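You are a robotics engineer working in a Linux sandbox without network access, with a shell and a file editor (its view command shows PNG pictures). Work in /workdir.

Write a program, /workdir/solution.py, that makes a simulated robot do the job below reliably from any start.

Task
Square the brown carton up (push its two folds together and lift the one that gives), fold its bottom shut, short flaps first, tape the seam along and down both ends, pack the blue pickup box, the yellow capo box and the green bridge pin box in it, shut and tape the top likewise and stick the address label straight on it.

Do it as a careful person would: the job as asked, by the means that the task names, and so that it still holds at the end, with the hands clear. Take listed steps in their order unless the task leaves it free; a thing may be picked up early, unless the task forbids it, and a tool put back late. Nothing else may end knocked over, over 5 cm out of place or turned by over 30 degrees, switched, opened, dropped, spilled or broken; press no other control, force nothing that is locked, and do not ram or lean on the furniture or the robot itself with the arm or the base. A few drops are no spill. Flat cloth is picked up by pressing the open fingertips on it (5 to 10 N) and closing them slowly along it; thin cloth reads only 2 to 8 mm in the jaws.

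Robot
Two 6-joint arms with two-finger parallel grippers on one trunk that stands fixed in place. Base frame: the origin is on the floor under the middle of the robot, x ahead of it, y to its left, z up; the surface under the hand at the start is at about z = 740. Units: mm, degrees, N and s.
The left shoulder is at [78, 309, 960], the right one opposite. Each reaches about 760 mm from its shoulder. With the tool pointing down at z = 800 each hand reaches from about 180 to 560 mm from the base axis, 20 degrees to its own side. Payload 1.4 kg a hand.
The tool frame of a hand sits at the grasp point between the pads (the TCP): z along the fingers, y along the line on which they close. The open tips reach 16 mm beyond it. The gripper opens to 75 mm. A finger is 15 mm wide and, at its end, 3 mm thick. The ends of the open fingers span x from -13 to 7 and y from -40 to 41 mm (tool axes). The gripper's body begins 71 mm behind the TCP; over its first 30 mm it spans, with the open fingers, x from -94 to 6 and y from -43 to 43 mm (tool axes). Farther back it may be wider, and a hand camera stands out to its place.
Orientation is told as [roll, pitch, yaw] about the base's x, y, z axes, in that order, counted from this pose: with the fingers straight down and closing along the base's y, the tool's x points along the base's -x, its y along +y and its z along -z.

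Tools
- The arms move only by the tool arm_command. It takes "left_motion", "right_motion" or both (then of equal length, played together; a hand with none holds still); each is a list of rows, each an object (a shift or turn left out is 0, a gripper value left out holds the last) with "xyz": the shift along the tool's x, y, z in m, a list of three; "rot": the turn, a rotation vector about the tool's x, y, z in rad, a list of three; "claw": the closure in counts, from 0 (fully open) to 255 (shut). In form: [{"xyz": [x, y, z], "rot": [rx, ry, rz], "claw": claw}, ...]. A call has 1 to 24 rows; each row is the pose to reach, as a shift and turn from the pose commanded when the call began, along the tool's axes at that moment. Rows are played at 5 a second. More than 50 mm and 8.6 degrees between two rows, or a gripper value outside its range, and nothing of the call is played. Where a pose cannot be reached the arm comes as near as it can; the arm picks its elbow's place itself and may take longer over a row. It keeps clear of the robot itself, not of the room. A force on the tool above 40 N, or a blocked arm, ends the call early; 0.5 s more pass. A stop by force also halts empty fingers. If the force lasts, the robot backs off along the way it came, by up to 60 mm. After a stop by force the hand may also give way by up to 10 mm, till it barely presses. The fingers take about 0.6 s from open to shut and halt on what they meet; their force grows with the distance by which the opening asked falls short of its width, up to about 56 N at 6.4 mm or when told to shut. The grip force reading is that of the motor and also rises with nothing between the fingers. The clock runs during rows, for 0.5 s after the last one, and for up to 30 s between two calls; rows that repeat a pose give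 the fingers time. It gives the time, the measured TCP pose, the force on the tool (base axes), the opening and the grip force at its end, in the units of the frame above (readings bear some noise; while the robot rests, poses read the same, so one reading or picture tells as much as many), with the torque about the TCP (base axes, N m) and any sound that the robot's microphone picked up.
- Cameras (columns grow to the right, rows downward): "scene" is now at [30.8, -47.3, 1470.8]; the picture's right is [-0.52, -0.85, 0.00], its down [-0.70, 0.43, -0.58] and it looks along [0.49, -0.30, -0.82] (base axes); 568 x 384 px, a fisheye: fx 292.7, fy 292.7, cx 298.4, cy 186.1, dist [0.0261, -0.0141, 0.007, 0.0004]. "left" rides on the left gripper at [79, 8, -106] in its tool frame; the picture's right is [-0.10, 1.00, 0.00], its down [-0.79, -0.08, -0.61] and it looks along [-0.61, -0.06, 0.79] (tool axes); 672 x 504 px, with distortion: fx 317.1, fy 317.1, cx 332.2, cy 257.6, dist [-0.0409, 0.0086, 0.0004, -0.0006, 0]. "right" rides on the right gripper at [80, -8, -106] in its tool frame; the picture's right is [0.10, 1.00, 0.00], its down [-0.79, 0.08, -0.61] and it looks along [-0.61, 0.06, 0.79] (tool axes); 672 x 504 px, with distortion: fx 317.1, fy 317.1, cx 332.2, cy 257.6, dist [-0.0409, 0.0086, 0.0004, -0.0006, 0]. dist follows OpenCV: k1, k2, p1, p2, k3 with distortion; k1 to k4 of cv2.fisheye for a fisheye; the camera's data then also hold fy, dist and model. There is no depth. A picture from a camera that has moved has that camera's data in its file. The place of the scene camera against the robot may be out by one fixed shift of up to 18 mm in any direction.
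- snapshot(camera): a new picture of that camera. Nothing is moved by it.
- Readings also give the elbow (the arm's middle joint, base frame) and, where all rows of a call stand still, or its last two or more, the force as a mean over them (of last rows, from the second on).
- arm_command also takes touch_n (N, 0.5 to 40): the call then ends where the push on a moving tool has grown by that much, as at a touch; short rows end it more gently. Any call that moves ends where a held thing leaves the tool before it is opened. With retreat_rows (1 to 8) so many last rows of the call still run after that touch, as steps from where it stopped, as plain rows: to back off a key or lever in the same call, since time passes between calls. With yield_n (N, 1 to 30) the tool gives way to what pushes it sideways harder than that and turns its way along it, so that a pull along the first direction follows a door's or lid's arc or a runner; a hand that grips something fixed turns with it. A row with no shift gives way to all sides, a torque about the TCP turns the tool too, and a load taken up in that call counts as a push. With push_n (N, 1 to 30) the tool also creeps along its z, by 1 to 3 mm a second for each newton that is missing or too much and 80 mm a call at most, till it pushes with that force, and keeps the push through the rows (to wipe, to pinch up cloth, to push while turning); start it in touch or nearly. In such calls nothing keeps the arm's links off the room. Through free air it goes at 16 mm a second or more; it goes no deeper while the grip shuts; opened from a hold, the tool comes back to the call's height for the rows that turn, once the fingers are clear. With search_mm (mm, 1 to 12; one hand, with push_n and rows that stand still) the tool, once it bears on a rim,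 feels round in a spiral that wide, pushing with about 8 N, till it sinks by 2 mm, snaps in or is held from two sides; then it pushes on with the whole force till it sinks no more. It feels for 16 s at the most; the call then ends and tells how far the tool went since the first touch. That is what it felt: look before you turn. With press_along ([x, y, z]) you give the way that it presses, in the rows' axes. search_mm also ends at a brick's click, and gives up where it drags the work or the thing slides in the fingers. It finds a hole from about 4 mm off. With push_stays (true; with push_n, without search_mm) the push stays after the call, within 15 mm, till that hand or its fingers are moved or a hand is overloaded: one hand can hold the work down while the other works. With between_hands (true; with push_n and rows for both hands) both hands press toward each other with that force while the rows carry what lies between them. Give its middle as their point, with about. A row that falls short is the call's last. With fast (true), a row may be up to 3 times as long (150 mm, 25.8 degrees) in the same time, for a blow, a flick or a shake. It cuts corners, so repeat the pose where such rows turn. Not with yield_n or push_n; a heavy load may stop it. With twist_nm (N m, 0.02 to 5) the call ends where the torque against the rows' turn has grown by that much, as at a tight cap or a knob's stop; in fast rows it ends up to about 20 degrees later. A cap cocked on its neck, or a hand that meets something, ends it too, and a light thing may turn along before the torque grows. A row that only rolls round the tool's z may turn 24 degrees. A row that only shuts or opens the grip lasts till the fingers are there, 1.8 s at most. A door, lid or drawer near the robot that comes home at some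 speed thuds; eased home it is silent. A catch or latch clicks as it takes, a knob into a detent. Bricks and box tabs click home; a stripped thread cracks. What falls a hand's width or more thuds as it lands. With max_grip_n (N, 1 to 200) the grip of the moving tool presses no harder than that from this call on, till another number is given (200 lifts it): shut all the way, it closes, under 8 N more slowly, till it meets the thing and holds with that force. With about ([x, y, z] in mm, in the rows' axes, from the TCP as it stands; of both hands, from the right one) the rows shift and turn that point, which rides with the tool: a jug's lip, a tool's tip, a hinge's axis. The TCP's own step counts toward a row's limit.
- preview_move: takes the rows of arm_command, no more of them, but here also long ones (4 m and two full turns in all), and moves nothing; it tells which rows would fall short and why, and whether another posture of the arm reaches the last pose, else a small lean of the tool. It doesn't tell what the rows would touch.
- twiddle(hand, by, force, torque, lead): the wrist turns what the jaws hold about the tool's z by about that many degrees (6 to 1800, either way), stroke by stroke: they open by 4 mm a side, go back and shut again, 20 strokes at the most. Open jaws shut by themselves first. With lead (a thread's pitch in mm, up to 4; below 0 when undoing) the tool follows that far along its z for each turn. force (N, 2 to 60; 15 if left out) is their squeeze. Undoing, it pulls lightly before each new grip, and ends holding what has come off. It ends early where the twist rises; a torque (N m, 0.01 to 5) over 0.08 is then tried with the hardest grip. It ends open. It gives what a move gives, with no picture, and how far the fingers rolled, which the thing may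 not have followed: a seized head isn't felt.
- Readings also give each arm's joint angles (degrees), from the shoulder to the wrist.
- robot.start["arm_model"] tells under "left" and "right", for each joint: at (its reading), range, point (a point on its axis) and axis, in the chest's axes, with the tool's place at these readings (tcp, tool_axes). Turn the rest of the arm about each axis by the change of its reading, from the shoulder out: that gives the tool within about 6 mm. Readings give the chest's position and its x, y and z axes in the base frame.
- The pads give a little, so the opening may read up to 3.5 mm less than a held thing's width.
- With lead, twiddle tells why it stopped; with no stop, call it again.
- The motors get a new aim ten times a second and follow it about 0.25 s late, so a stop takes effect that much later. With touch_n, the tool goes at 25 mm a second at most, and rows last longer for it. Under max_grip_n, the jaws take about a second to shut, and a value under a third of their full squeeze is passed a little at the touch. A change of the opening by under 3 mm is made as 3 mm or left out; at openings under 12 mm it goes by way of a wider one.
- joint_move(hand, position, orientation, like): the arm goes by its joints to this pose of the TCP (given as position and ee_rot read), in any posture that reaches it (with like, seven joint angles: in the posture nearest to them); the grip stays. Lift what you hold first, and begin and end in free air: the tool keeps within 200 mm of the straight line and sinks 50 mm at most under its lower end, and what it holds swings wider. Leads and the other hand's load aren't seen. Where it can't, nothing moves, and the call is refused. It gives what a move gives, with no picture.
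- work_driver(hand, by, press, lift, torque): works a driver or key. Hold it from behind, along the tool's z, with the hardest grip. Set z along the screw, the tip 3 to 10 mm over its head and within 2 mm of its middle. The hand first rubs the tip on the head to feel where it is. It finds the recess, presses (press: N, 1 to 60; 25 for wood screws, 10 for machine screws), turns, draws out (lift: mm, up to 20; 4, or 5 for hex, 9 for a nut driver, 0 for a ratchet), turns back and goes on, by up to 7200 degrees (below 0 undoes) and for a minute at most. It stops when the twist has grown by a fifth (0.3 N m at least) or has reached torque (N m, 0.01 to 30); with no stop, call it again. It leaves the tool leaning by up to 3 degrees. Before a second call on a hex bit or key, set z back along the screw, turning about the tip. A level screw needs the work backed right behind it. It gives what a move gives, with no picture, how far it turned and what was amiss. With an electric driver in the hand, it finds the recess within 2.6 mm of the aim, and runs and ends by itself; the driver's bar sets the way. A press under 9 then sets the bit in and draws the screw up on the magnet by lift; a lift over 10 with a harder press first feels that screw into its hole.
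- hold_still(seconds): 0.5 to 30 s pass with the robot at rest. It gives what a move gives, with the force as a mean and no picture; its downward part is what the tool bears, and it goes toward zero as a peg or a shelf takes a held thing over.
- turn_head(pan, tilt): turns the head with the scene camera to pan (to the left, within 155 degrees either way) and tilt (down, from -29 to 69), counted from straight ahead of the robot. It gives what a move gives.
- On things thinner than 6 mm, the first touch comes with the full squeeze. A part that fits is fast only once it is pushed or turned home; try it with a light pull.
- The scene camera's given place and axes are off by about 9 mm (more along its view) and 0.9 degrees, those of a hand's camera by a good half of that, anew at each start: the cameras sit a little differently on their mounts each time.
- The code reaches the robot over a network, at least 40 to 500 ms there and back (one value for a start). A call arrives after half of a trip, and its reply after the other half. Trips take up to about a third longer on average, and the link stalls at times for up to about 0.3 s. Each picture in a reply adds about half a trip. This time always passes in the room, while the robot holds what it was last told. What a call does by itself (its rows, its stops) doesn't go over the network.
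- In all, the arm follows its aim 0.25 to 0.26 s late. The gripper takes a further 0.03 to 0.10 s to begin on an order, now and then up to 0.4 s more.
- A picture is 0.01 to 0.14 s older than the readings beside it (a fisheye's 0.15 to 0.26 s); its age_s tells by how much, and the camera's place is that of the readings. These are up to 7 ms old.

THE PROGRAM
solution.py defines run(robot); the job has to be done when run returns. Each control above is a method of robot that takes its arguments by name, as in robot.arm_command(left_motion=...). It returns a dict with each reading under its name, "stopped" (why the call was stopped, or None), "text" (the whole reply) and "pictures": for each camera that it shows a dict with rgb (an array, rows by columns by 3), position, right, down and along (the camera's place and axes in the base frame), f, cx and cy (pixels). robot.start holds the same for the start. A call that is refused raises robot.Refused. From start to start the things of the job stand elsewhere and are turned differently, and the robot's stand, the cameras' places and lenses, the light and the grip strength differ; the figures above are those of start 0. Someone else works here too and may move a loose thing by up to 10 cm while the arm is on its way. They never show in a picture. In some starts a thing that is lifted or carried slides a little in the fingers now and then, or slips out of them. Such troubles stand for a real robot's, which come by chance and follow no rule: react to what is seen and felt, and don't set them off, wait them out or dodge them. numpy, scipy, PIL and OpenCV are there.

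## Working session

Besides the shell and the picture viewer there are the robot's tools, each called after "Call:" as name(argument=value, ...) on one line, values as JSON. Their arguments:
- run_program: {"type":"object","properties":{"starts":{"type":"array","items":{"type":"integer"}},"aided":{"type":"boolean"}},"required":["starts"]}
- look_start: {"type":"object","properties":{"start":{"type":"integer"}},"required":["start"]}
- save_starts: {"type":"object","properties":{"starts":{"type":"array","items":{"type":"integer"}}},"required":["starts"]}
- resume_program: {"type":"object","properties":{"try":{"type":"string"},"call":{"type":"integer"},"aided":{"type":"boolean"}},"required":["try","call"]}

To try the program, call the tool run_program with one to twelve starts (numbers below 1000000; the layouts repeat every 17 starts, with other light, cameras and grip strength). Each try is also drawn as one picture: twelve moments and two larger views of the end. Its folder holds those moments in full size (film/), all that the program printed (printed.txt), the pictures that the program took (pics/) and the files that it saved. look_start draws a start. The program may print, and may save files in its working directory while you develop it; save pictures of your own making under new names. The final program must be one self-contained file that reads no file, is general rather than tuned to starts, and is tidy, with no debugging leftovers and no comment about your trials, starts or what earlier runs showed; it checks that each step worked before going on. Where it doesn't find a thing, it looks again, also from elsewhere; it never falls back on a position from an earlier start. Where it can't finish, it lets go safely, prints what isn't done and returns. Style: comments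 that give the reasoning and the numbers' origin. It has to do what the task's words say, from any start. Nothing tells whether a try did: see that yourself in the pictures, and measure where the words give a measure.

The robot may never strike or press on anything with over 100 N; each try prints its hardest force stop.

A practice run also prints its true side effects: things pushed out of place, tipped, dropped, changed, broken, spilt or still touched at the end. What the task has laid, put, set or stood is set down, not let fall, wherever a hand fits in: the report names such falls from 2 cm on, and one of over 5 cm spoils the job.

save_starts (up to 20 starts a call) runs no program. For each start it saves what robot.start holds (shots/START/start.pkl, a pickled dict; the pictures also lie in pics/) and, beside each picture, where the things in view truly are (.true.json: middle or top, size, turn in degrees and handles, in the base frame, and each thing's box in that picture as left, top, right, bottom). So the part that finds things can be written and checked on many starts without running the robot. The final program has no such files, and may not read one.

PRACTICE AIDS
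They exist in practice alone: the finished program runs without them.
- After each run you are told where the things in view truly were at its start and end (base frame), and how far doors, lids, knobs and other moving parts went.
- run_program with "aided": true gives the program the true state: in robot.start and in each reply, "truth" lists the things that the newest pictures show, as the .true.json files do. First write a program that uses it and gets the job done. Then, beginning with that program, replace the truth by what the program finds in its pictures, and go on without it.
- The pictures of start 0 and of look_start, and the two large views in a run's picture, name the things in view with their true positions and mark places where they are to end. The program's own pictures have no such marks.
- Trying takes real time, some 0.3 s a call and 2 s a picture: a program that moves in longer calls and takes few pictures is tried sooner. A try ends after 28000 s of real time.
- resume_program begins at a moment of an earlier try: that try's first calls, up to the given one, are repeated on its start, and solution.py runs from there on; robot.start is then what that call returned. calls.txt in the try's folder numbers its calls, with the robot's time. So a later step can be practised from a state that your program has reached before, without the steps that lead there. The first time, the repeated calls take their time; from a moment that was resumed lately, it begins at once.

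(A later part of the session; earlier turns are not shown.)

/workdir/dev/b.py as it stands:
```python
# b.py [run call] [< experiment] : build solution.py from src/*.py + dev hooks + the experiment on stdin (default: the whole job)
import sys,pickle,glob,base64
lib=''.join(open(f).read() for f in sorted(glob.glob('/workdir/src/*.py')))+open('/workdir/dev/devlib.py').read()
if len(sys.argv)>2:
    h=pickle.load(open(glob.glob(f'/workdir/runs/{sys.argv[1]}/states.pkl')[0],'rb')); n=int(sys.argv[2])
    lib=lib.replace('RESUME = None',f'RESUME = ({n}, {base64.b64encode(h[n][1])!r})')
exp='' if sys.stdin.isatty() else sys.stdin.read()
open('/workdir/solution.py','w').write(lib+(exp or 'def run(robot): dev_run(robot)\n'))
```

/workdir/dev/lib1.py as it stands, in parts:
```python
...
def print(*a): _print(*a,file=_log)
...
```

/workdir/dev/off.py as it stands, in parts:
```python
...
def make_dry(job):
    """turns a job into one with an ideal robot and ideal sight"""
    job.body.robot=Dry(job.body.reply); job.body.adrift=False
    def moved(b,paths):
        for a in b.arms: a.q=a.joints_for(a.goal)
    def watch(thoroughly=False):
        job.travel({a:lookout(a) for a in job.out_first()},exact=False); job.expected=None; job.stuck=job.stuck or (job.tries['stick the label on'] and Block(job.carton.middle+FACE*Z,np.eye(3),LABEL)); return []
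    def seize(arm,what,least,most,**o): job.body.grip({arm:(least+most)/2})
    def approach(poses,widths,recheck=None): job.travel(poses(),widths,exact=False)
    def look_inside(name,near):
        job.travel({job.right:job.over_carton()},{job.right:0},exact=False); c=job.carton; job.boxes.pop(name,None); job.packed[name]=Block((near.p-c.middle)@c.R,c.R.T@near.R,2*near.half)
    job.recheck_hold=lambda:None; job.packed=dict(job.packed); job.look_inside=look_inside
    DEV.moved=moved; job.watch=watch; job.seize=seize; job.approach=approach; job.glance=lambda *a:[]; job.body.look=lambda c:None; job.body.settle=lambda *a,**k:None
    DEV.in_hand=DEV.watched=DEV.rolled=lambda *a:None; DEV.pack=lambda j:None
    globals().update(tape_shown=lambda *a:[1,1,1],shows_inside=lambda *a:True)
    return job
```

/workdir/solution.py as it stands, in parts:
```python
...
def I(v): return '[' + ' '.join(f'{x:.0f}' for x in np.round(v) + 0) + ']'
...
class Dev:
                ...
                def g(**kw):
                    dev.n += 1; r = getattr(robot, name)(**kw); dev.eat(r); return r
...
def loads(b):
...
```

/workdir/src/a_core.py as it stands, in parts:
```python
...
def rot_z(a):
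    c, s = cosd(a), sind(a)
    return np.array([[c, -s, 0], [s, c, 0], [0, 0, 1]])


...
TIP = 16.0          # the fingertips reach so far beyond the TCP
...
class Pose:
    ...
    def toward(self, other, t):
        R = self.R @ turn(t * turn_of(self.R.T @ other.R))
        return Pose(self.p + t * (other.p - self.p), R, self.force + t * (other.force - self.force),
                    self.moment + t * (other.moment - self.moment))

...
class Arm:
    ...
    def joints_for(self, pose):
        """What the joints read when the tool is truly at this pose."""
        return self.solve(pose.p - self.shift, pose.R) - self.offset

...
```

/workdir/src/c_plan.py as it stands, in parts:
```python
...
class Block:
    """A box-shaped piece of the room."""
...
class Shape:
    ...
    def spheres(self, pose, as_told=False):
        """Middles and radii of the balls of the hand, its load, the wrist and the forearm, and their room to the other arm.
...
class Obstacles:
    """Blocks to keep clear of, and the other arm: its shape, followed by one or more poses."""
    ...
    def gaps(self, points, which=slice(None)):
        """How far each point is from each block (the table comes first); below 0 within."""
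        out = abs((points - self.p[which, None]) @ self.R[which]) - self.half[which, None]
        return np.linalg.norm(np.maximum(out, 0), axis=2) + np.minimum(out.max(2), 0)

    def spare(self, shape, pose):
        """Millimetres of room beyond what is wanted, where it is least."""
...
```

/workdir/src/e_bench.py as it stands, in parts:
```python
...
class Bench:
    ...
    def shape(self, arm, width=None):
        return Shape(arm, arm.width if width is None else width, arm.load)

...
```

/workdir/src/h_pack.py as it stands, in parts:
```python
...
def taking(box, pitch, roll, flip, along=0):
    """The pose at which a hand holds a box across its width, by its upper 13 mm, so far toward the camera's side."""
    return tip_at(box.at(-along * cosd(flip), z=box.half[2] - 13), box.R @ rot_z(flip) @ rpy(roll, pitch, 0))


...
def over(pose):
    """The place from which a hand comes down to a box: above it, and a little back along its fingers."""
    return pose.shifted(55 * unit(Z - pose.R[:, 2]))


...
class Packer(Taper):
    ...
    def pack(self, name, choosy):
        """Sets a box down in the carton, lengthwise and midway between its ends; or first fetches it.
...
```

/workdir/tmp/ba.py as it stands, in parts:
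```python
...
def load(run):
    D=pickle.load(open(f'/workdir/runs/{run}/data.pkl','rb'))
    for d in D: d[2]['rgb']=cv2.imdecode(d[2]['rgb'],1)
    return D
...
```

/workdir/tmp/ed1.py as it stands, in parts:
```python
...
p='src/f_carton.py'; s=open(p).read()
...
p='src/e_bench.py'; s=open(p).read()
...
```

```bash
cd /workdir; export OMP_NUM_THREADS=1 OPENBLAS_NUM_THREADS=1; cat > tmp/deck.py <<'EOF'
from off import *
for run,call,box,zstop in (('106_start62',410,[254.3,80.3,111.1],799),('106_start62',436,[254.6,80.5,111],799),('106_start62',None,None,None)):
    h=pickle.load(open(f'/workdir/runs/{run}/states.pkl','rb'))
    if call is None: call=[k for k,v in h.items() if v[0]=='pack the blue pickup box'][-1]
    job=make_dry(loads(h[call][1])['job'])
    def pick(arm,name,how):
        b=job.boxes[name]
        if box: b=Block([*box[:2],b.p[2]],rot_z(box[2]),2*b.half)
        take=taking(b,*how); shape=job.shape(arm,66)
        print(call,how)
        for t in (1,0.66,0.33,0):
            pose=take.toward(over(take),t); p,r,_=shape.spheres(pose,True); g=Obstacles([]).gaps(p,slice(1,2))[0]-r
            ks=np.argsort(g)[:3]; m=Obstacles([]).gaps(p,slice(2,3))[0]-r
            print('  tip',I(pose.p+TIP*pose.R[:,2]),[(I(shape.balls[k]) if k<len(shape.balls) else int(k-len(shape.balls)),I(p[k]),round(g[k])) for k in ks],'mast',round(m.min()),'spare',round(Obstacles([]).spare(shape,pose)), I(arm.joints_for(pose)))
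        raise SystemExit
    job.pick=pick
    try: job.pack('blue pickup box',job.tries['pack the blue pickup box']<1)
    except SystemExit: pass
EOF
dev/py tmp/deck.py; cat src/i_run.py
```

```text
choose pack the blue pickup box -0.12 [7, 1, 8] station 2/4 room 43 q[21 25 107 40 98 -75] gap -4 to 12 [346 -236 881] by [7 62 -62 0]
410 (8, 0, 0, 15)
  tip [258 70 819] [('[-80 66 -62 0]', '[162 140 885]', 15), ('[-64 59 -45 0]', '[174 126 870]', 27), ('[-36 66 -62 0]', '[177 99 890]', 30)] mast 55 spare -12 [69 52 64 67 94 -41]
  tip [259 69 800] [('[-80 66 -62 0]', '[163 139 867]', 16), ('[-64 59 -45 0]', '[175 124 851]', 28), ('[-36 66 -62 0]', '[177 98 871]', 30)] mast 56 spare -10 [68 53 67 64 94 -41]
  tip [259 67 782] [('[-80 66 -62 0]', '[163 137 849]', 16), ('[-64 59 -45 0]', '[175 123 833]', 28), ('[-36 66 -62 0]', '[178 97 853]', 31)] mast 57 spare -9 [68 54 69 60 94 -41]
  tip [260 66 764] [('[-80 66 -62 0]', '[164 136 831]', 17), ('[-64 59 -45 0]', '[176 122 815]', 29), ('[-36 66 -62 0]', '[178 95 835]', 31)] mast 59 spare -7 [68 56 71 57 94 -41]
choose pack the blue pickup box -0.06 [7, 1, 8] station 2/4 room 43 q[21 25 108 40 98 -75] gap -4 to 12 [345 -237 881] by [7 62 -62 0]
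436 (8, 0, 0, 15)
  tip [259 70 817] [('[-80 66 -62 0]', '[163 140 884]', 16), ('[-64 59 -45 0]', '[175 126 868]', 28), ('[-36 66 -62 0]', '[177 99 888]', 30)] mast 55 spare -10 [69 52 65 67 94 -41]
  tip [259 69 799] [('[-80 66 -62 0]', '[163 139 865]', 16), ('[-64 59 -45 0]', '[175 125 850]', 28), ('[-36 66 -62 0]', '[177 98 869]', 30)] mast 56 spare -9 [68 53 67 63 94 -41]
  tip [260 68 780] [('[-80 66 -62 0]', '[164 138 847]', 17), ('[-64 59 -45 0]', '[176 124 831]', 29), ('[-36 66 -62 0]', '[178 97 851]', 31)] mast 58 spare -7 [68 54 69 60 94 -41]
  tip [260 66 762] [('[-80 66 -62 0]', '[164 137 829]', 17), ('[-64 59 -45 0]', '[176 122 813]', 29), ('[-36 66 -62 0]', '[178 96 833]', 31)] mast 59 spare -6 [68 56 70 57 94 -41]
choose pack the blue pickup box -0.06 [7, 1, 8] station 2/4 room 43 q[21 25 108 40 98 -75] gap -4 to 12 [345 -237 881] by [7 62 -62 0]
463 (8, 0, 0, 15)
  tip [260 69 818] [('[-80 66 -62 0]', '[165 140 884]', 18), ('[-64 59 -45 0]', '[177 126 869]', 30), ('[-36 66 -62 0]', '[178 99 888]', 31)] mast 56 spare -4 [68 52 64 67 94 -40]
  tip [260 68 799] [('[-80 66 -62 0]', '[165 139 865]', 18), ('[-64 59 -45 0]', '[177 125 850]', 30), ('[-36 66 -62 0]', '[179 98 870]', 32)] mast 57 spare -3 [68 53 67 64 94 -40]
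  tip [261 67 781] [('[-80 66 -62 0]', '[166 138 847]', 19), ('[-64 59 -45 0]', '[178 123 832]', 31), ('[-36 66 -62 0]', '[179 97 851]', 32)] mast 59 spare -1 [68 54 69 60 94 -40]
  tip [261 65 763] [('[-80 66 -62 0]', '[166 137 829]', 19), ('[-64 59 -45 0]', '[178 122 814]', 31), ('[-36 66 -62 0]', '[180 96 833]', 33)] mast 60 spare 0 [68 56 70 57 94 -41]


# --------------------------------------------------------------------- the job

MOST_TRIES = 7      # of one step


class Job(Packer):
    """Chooses each step by what it sees, so that one that failed comes up again."""

    def __init__(self, robot):
        super().__init__(robot)
        self.tries, self.out_of_reach = collections.Counter(), collections.defaultdict(list)    # by the steps' names

    def by_try(self, name, *values):
        """The value for this try of a step; the last one holds for all later tries."""
        return values[min(self.tries[name], len(values) - 1)]

    def parking(self, which):
        name, goal = f"move the gun for the {which}", self.gun_spot()
        due = gun_apart(self.gun, goal) > self.by_try(name, 20, 35, 50, 70, 100, np.inf) or self.gun_room(self.gun) < 2 or propped(self.gun)
        yield name, due, lambda: self.shift_gun(goal)

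    def clearing(self):
        """The steps that take boxes out of the way: the left hand needs 6 cm beside the carton."""
        there = self.spot(self.carton.folded(90).placed(0, 0, 0, BOTTOM_UP), *FOR_SHORT_FLAPS, without=BOXES)
        zone = [Block(there.middle * [1, 1, 0] + TABLE * Z, rot_z(yaw_of(there.R)), [LONG + 120, WIDE + 30, 200])]
        for name, box in self.boxes.items():
            yield f"move the {name}", self.tries[f"move the {name}"] < 2 and room_between([box], zone) < 0, lambda: self.relay(name, zone)

    def in_place(self, name, due, step, where, fussy=False, awkward=lambda goal: False):
        """A step. If it is fussy, or was out of reach, the carton is first moved to where that step goes best."""
        placing, self.dead_ends = "place the carton to " + name, self.out_of_reach[name] if due else []
        if due and self.tries[placing] < 2 * fussy + len(self.dead_ends):
            goal = where(self.carton)
            yield placing, off_place(self.carton, goal) > (15 if self.dead_ends else 35) or awkward(goal), lambda: self.place(goal)
        yield name, due, step

    def closing(self, end):
        """The steps that shut and tape an end: the name of each, whether it is due, and how to do it."""
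        carton, which = self.carton, "top" if end > 0 else "bottom"
        angles = {side: carton.flaps[side, end] for side in carton.SIDES}

        def hard_to_tape(goal):
            here, there = (self.taping(place, self.things(["gun"]))[0] for place in (carton, goal))
            return here < min(0.2, there - 0.2)

        yield from self.parking(which)
        if max(angles["front"], angles["back"]) < 30:
            for arm in (self.right, self.left):
                yield from self.in_place(f"fold the {arm.name} {which} flap", angles[arm.name] < 66, lambda: self.fold_short(arm), self.mid_table)
            for side in ("left", "right"):      # below 80 degrees, a short flap jams the long ones
                name = f"crease the {side} {which} flap"
                yield from self.in_place(name, angles[side] < self.by_try(name, 180, 82, 76), lambda: self.crease(side), self.spot_for_long_flaps)
        for side in (carton.far_side, carton.near_side):
            name = f"fold the {side} {which} flap"
            yield from self.in_place(name, angles[side] < self.by_try(name, 41, 35, 30), lambda: self.fold_long(side), self.spot_for_long_flaps, True)
        yield from self.in_place(f"tape the {which}", True, self.tape, self.spot_for_tape, True, hard_to_tape)

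    def steps(self):
        """All steps that are left, in their order."""
        carton, self.dead_ends = self.carton, []

        def turning(roll):
            name = f"turn the carton from {carton.roll} to {roll} degrees"
            if carton.roll == (roll + 90) % 360 and not (self.taped and (self.tries[name] > 3 or self.out_of_reach[name])):
                step = functools.partial(self.stand_up, roll, self.by_try(name, True, True, False))
            else:
                step = functools.partial(self.tip_over, roll, self.by_try(name, 0.25, -0.5))
            return self.in_place(name, carton.roll != roll, step, self.mid_table)

        name = "move the carton away from the table's edge"
        brink = carton.square > 45 and carton.middle[0] < self.front + 45
        yield name, brink and self.tries[name] < 4, lambda: self.place(self.mid_table(carton))
        if not self.taped:
            if carton.roll == LYING:
                yield from self.parking("bottom")
                yield from self.clearing()
                name = "square the carton up"
                yield name, carton.square < self.by_try(name, 74, 74, 55), lambda: self.square_up(self.by_try(name, 0, 0, 1.3, -1.3, 0, 2.5, -2.5))
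            yield from turning(BOTTOM_UP)
            yield from self.closing(-1)
        if 1 not in self.taped:
            yield from turning(UPRIGHT)
            for name in BOXES:
                step = "pack the " + name
                yield from self.in_place(step, name not in self.packed, lambda: self.pack(name, self.tries[step] < 4), self.mid_table)
                if len(self.packed) == 1 and self.tries["make room"] < 3:
                    yield from self.in_place("make room", self.behind_seam(self.contents()[name])[1] > -19, lambda: self.shove(name), self.mid_table)
            yield from self.closing(1)
        yield from self.in_place("stick the label on", not self.stuck, self.stick_label, self.spot_for_tape)
        yield from self.in_place("smooth the label", not self.smoothed, self.smooth_label, self.spot_for_tape)
        if gun_apart(self.gun, self.gun_home) > 25:
            name = "make room for the gun"
            crowded = room_between(carton.blocks(), gun_blocks(self.gun_home)) < 35
            yield name, self.tries[name] < 2 and crowded, lambda: self.place(self.spot(carton, *FOR_SHORT_FLAPS))
            yield "put the gun back", True, lambda: self.shift_gun(self.gun_home)

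    def back_off(self, arm):
        """Moves a hand that is close to something by 5 cm, to where it has most room."""
        other = self.other(arm)
        shape, around = self.shape(arm), self.around(other=(self.shape(other), other.goal))
        ways = [arm.goal.shifted(50 * unit(up * Z - back * arm.goal.R[:, 2] + out * X))
                for up, back, out in ((0.3, 1, 0), (1, 1, 0), (1, 0, 0), (1, 0, 0.6))]
        ways = [way for way in ways if arm.room(way) > 0]
        if ways and around.spare(shape, arm.goal) < 15:
            self.body.move({arm: max(ways, key=lambda way: around.spare(shape, way))}, speed=50)

    def let_go(self):
        """After a step was broken off: slackens the arms, backs them off, and sets down what they carry."""
        body = self.body

        def slacken(arm):
            body.move({arm: arm.pose})
            if arm.load is not None:
                body.grip({arm: 0})
                if arm.width < 12:      # what it held has slipped out
                    arm.load, arm.weight, self.held = None, 0.0, None if arm is self.right else self.held

        def release(arm):
            if arm.load is None:
                body.grip({arm: max(arm.width + 12, 20)}, max_grip_n=200)

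        def withdraw(arm):
            if arm.load is None:
                self.travel({arm: lookout(arm)}, exact=False)

        for step, arm in itertools.product((slacken, release, self.back_off, withdraw), self.out_first()):
            with contextlib.suppress(Trouble, body.robot.Refused):      # the next move may still come off
                step(arm)
        for arm in body.arms:
            if self.held and arm is self.right:
                self.put_gun_down()
            elif arm.load is not None:
                take = self.carried[2]
                self.travel({arm: over(take)})
                self.put(arm, take, over(take).p - take.p)

    def work(self):
        """Does the job. Returns the step that it gave up on, if any."""
        name, shaken = None, 0
        while True:
            try:
                if shaken:
                    self.let_go()
                self.watch(thoroughly=shaken)
                name, step = next(((name, step) for name, due, step in self.steps() if due), (None, None))
                if not name or self.tries[name] >= MOST_TRIES:
                    return name
                self.tries[name] += 1
                DEV.step(self, name)  #dev
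                shaken = 0
                step()
                if self.expected:
                    self.carton, self.expected = self.expected, self.carton
            except (Trouble, self.body.robot.Refused) as trouble:
                print(f"{trouble}; letting go and looking again")
                DEV.note(DEV.n, 'TROUBLE', trouble)  #dev
                if isinstance(trouble, Unreachable):
                    self.out_of_reach[name].append(self.carton)
                shaken += 1
                if shaken > 4:
                    return "get its hands free"

    def undone(self):
        return [stage for stage, done in (("square the carton up, fold its bottom shut and tape it", -1 in self.taped),
                                          *(("pack the " + name, name in self.packed) for name in BOXES),
                                          ("shut and tape the top", 1 in self.taped), ("stick the label on", self.smoothed)) if not done]


def run(robot):
    job = Job(robot)
    try:
        job.survey()
        failed = job.work()
    except (Trouble, robot.Refused) as trouble:
        failed = f"look the station over ({trouble})"
    if failed:
        print(f"The robot could not {failed}. Not done: {'; '.join(job.undone() or [failed])}.")
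    else:
        print("The carton is packed, taped and labelled.")
```

```bash
cd /workdir; export OMP_NUM_THREADS=1 OPENBLAS_NUM_THREADS=1; cat dev/dryall.sh; timeout 570 bash dev/dryall.sh 2>&1 | tail -40 | cut -c1-200
```

```text
export OMP_NUM_THREADS=1 OPENBLAS_NUM_THREADS=1; cd /workdir
(timeout 570 dev/py tmp/dry.py 0 1 2 3 4 5 6 7 16 > tmp/d0.txt 2>&1 & timeout 570 dev/py tmp/dry.py 8 9 10 11 12 13 14 15 > tmp/d1.txt 2>&1; wait); cat tmp/d0.txt tmp/d1.txt | grep -v letting | paste -s -d,
for n in $(seq 0 16); do grep -B1 TROUBLE tmp/dry$n.txt | grep -v '^--' | head -2 | sed "s/^/$n: /" | cut -c1-200; done
0 crash 26 1600,1 crash 17 1459,2 crash 26 1496,3 crash 18 1533,4 crash 44 1449,5 crash 23 1495,6 crash 16 1314,7 crash 28 1443,16 crash 16 1376,8 crash 26 1667,9 crash 27 1482,10 crash 28 1409,11 cra
10: choose move the blue pickup box NONE
10: 0 TROUBLE no way to move the blue pickup box
```

```bash
cd /workdir; tail -12 tmp/dry0.txt | cut -c1-200; cat tmp/dry.py
```

```text
route left 0.0 16 [13 13] 
route left 0.0 15 [13 13] 
Traceback (most recent call last):
  File "/workdir/tmp/dry.py", line 18, in <module>
    try: r=job.work()
           ~~~~~~~~^^
  File "<string>", line 2965, in work
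  File "<string>", line 2512, in tape
  File "<string>", line 2356, in put_gun_down
TypeError: make_dry.<locals>.<lambda>() got an unexpected keyword argument 'strict'

END crash 1600
# dry run of the whole job on layouts; draws tmp/plan{n}.png
from off import *
def draw(im,blocks,col,th=1):
    for b in blocks:
        P=b.skin()[:,:2]; cv2.polylines(im,[cv2.convexHull(np.c_[(400-P[:,1])*.36,(820-P[:,0])*.36].astype(np.int32))],True,col,th,cv2.LINE_AA)
for n in map(int,sys.argv[1:]):
    job=make_dry(loads(open(f'/workdir/tmp/job{n}.pkl','rb').read())['job'])
    f=open(f'/workdir/tmp/dry{n}.txt','w',buffering=1); DEV.note=lambda *a:print(*a,file=f)
    t0=DEV.t0=time.time(); DEV.states={}; im=np.full((260,430,3),255,np.uint8); cv2.putText(im,str(n),(4,250),0,.7,(0,0,0),2)
    draw(im,job.things()+job.neighbours()[:2]+[Block([job.front+280,job.border-408,0],np.eye(3),[560,816,1])],(0,0,0)); draw(im,job.carton.blocks(),(190,190,190))
    def step(j,name):
        DEV.note(f'== {name} #{j.tries[name]} ({time.time()-t0:.0f} s) {brief(j.carton,False)}')
        col=next((c for k,c in (('fold the left b',(0,160,0)),('fold the back',(255,0,0)),('tape the',(0,0,255)),('stand',(0,160,255))) if name.startswith(k)),None)
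        if col: draw(im,[j.carton.wall(s) for s in Carton.SIDES],col)
        if 'tape the' in name: draw(im,gun_blocks(j.gun),(200,0,200))
        if j.tries[name]>4: raise SystemExit
    DEV.step=step
    try: r=job.work()
    except SystemExit: r='stuck'
    except Exception: r='crash'; DEV.note(traceback.format_exc())
    DEV.note('END',r,job.body.robot.rows); print(n,r,round(time.time()-t0),job.body.robot.rows,flush=True); cv2.imwrite(f'/workdir/tmp/plan{n}.png',im)
```

```bash
cd /workdir; export OMP_NUM_THREADS=1 OPENBLAS_NUM_THREADS=1; sed -i 's/job.recheck_hold=lambda:None/job.recheck_hold=lambda **k:None/' dev/off.py; timeout 578 bash dev/dryall.sh 2>&1 | tail -40 | cut -c1-600
```

```text
0 None 50 4015,1 None 69 4044,2 None 49 4018,3 None 43 4176,4 None 142 4100,5 None 77 4026,6 None 48 3734,7 None 57 4190,8 None 68 4237,9 None 88 4127,10 None 51 3904,11 None 74 4063,12 None 63 3997,13 None 91 4028,14 None 54 3974,15 None 65 3914
10: choose move the blue pickup box NONE
10: 0 TROUBLE no way to move the blue pickup box
```

```bash
cd /workdir; python3 dev/b.py < /dev/null; python3 -c "import ast;ast.parse(open('solution.py').read())"; tail -2 solution.py; tail -3 tmp/dry16.txt
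```

```text
    except Exception: DEV.note('END crash', traceback.format_exc()); print('crash')
def run(robot): dev_run(robot)
== fold the left top flap #1 (33 s) [417 -161 792] y-88 r90 sq89 
dry spot 0.01 [417 -161 792] y-88 r90 sq89 
dry spot 0.56 [417 -236 792] y-96 r90 sq89 
```

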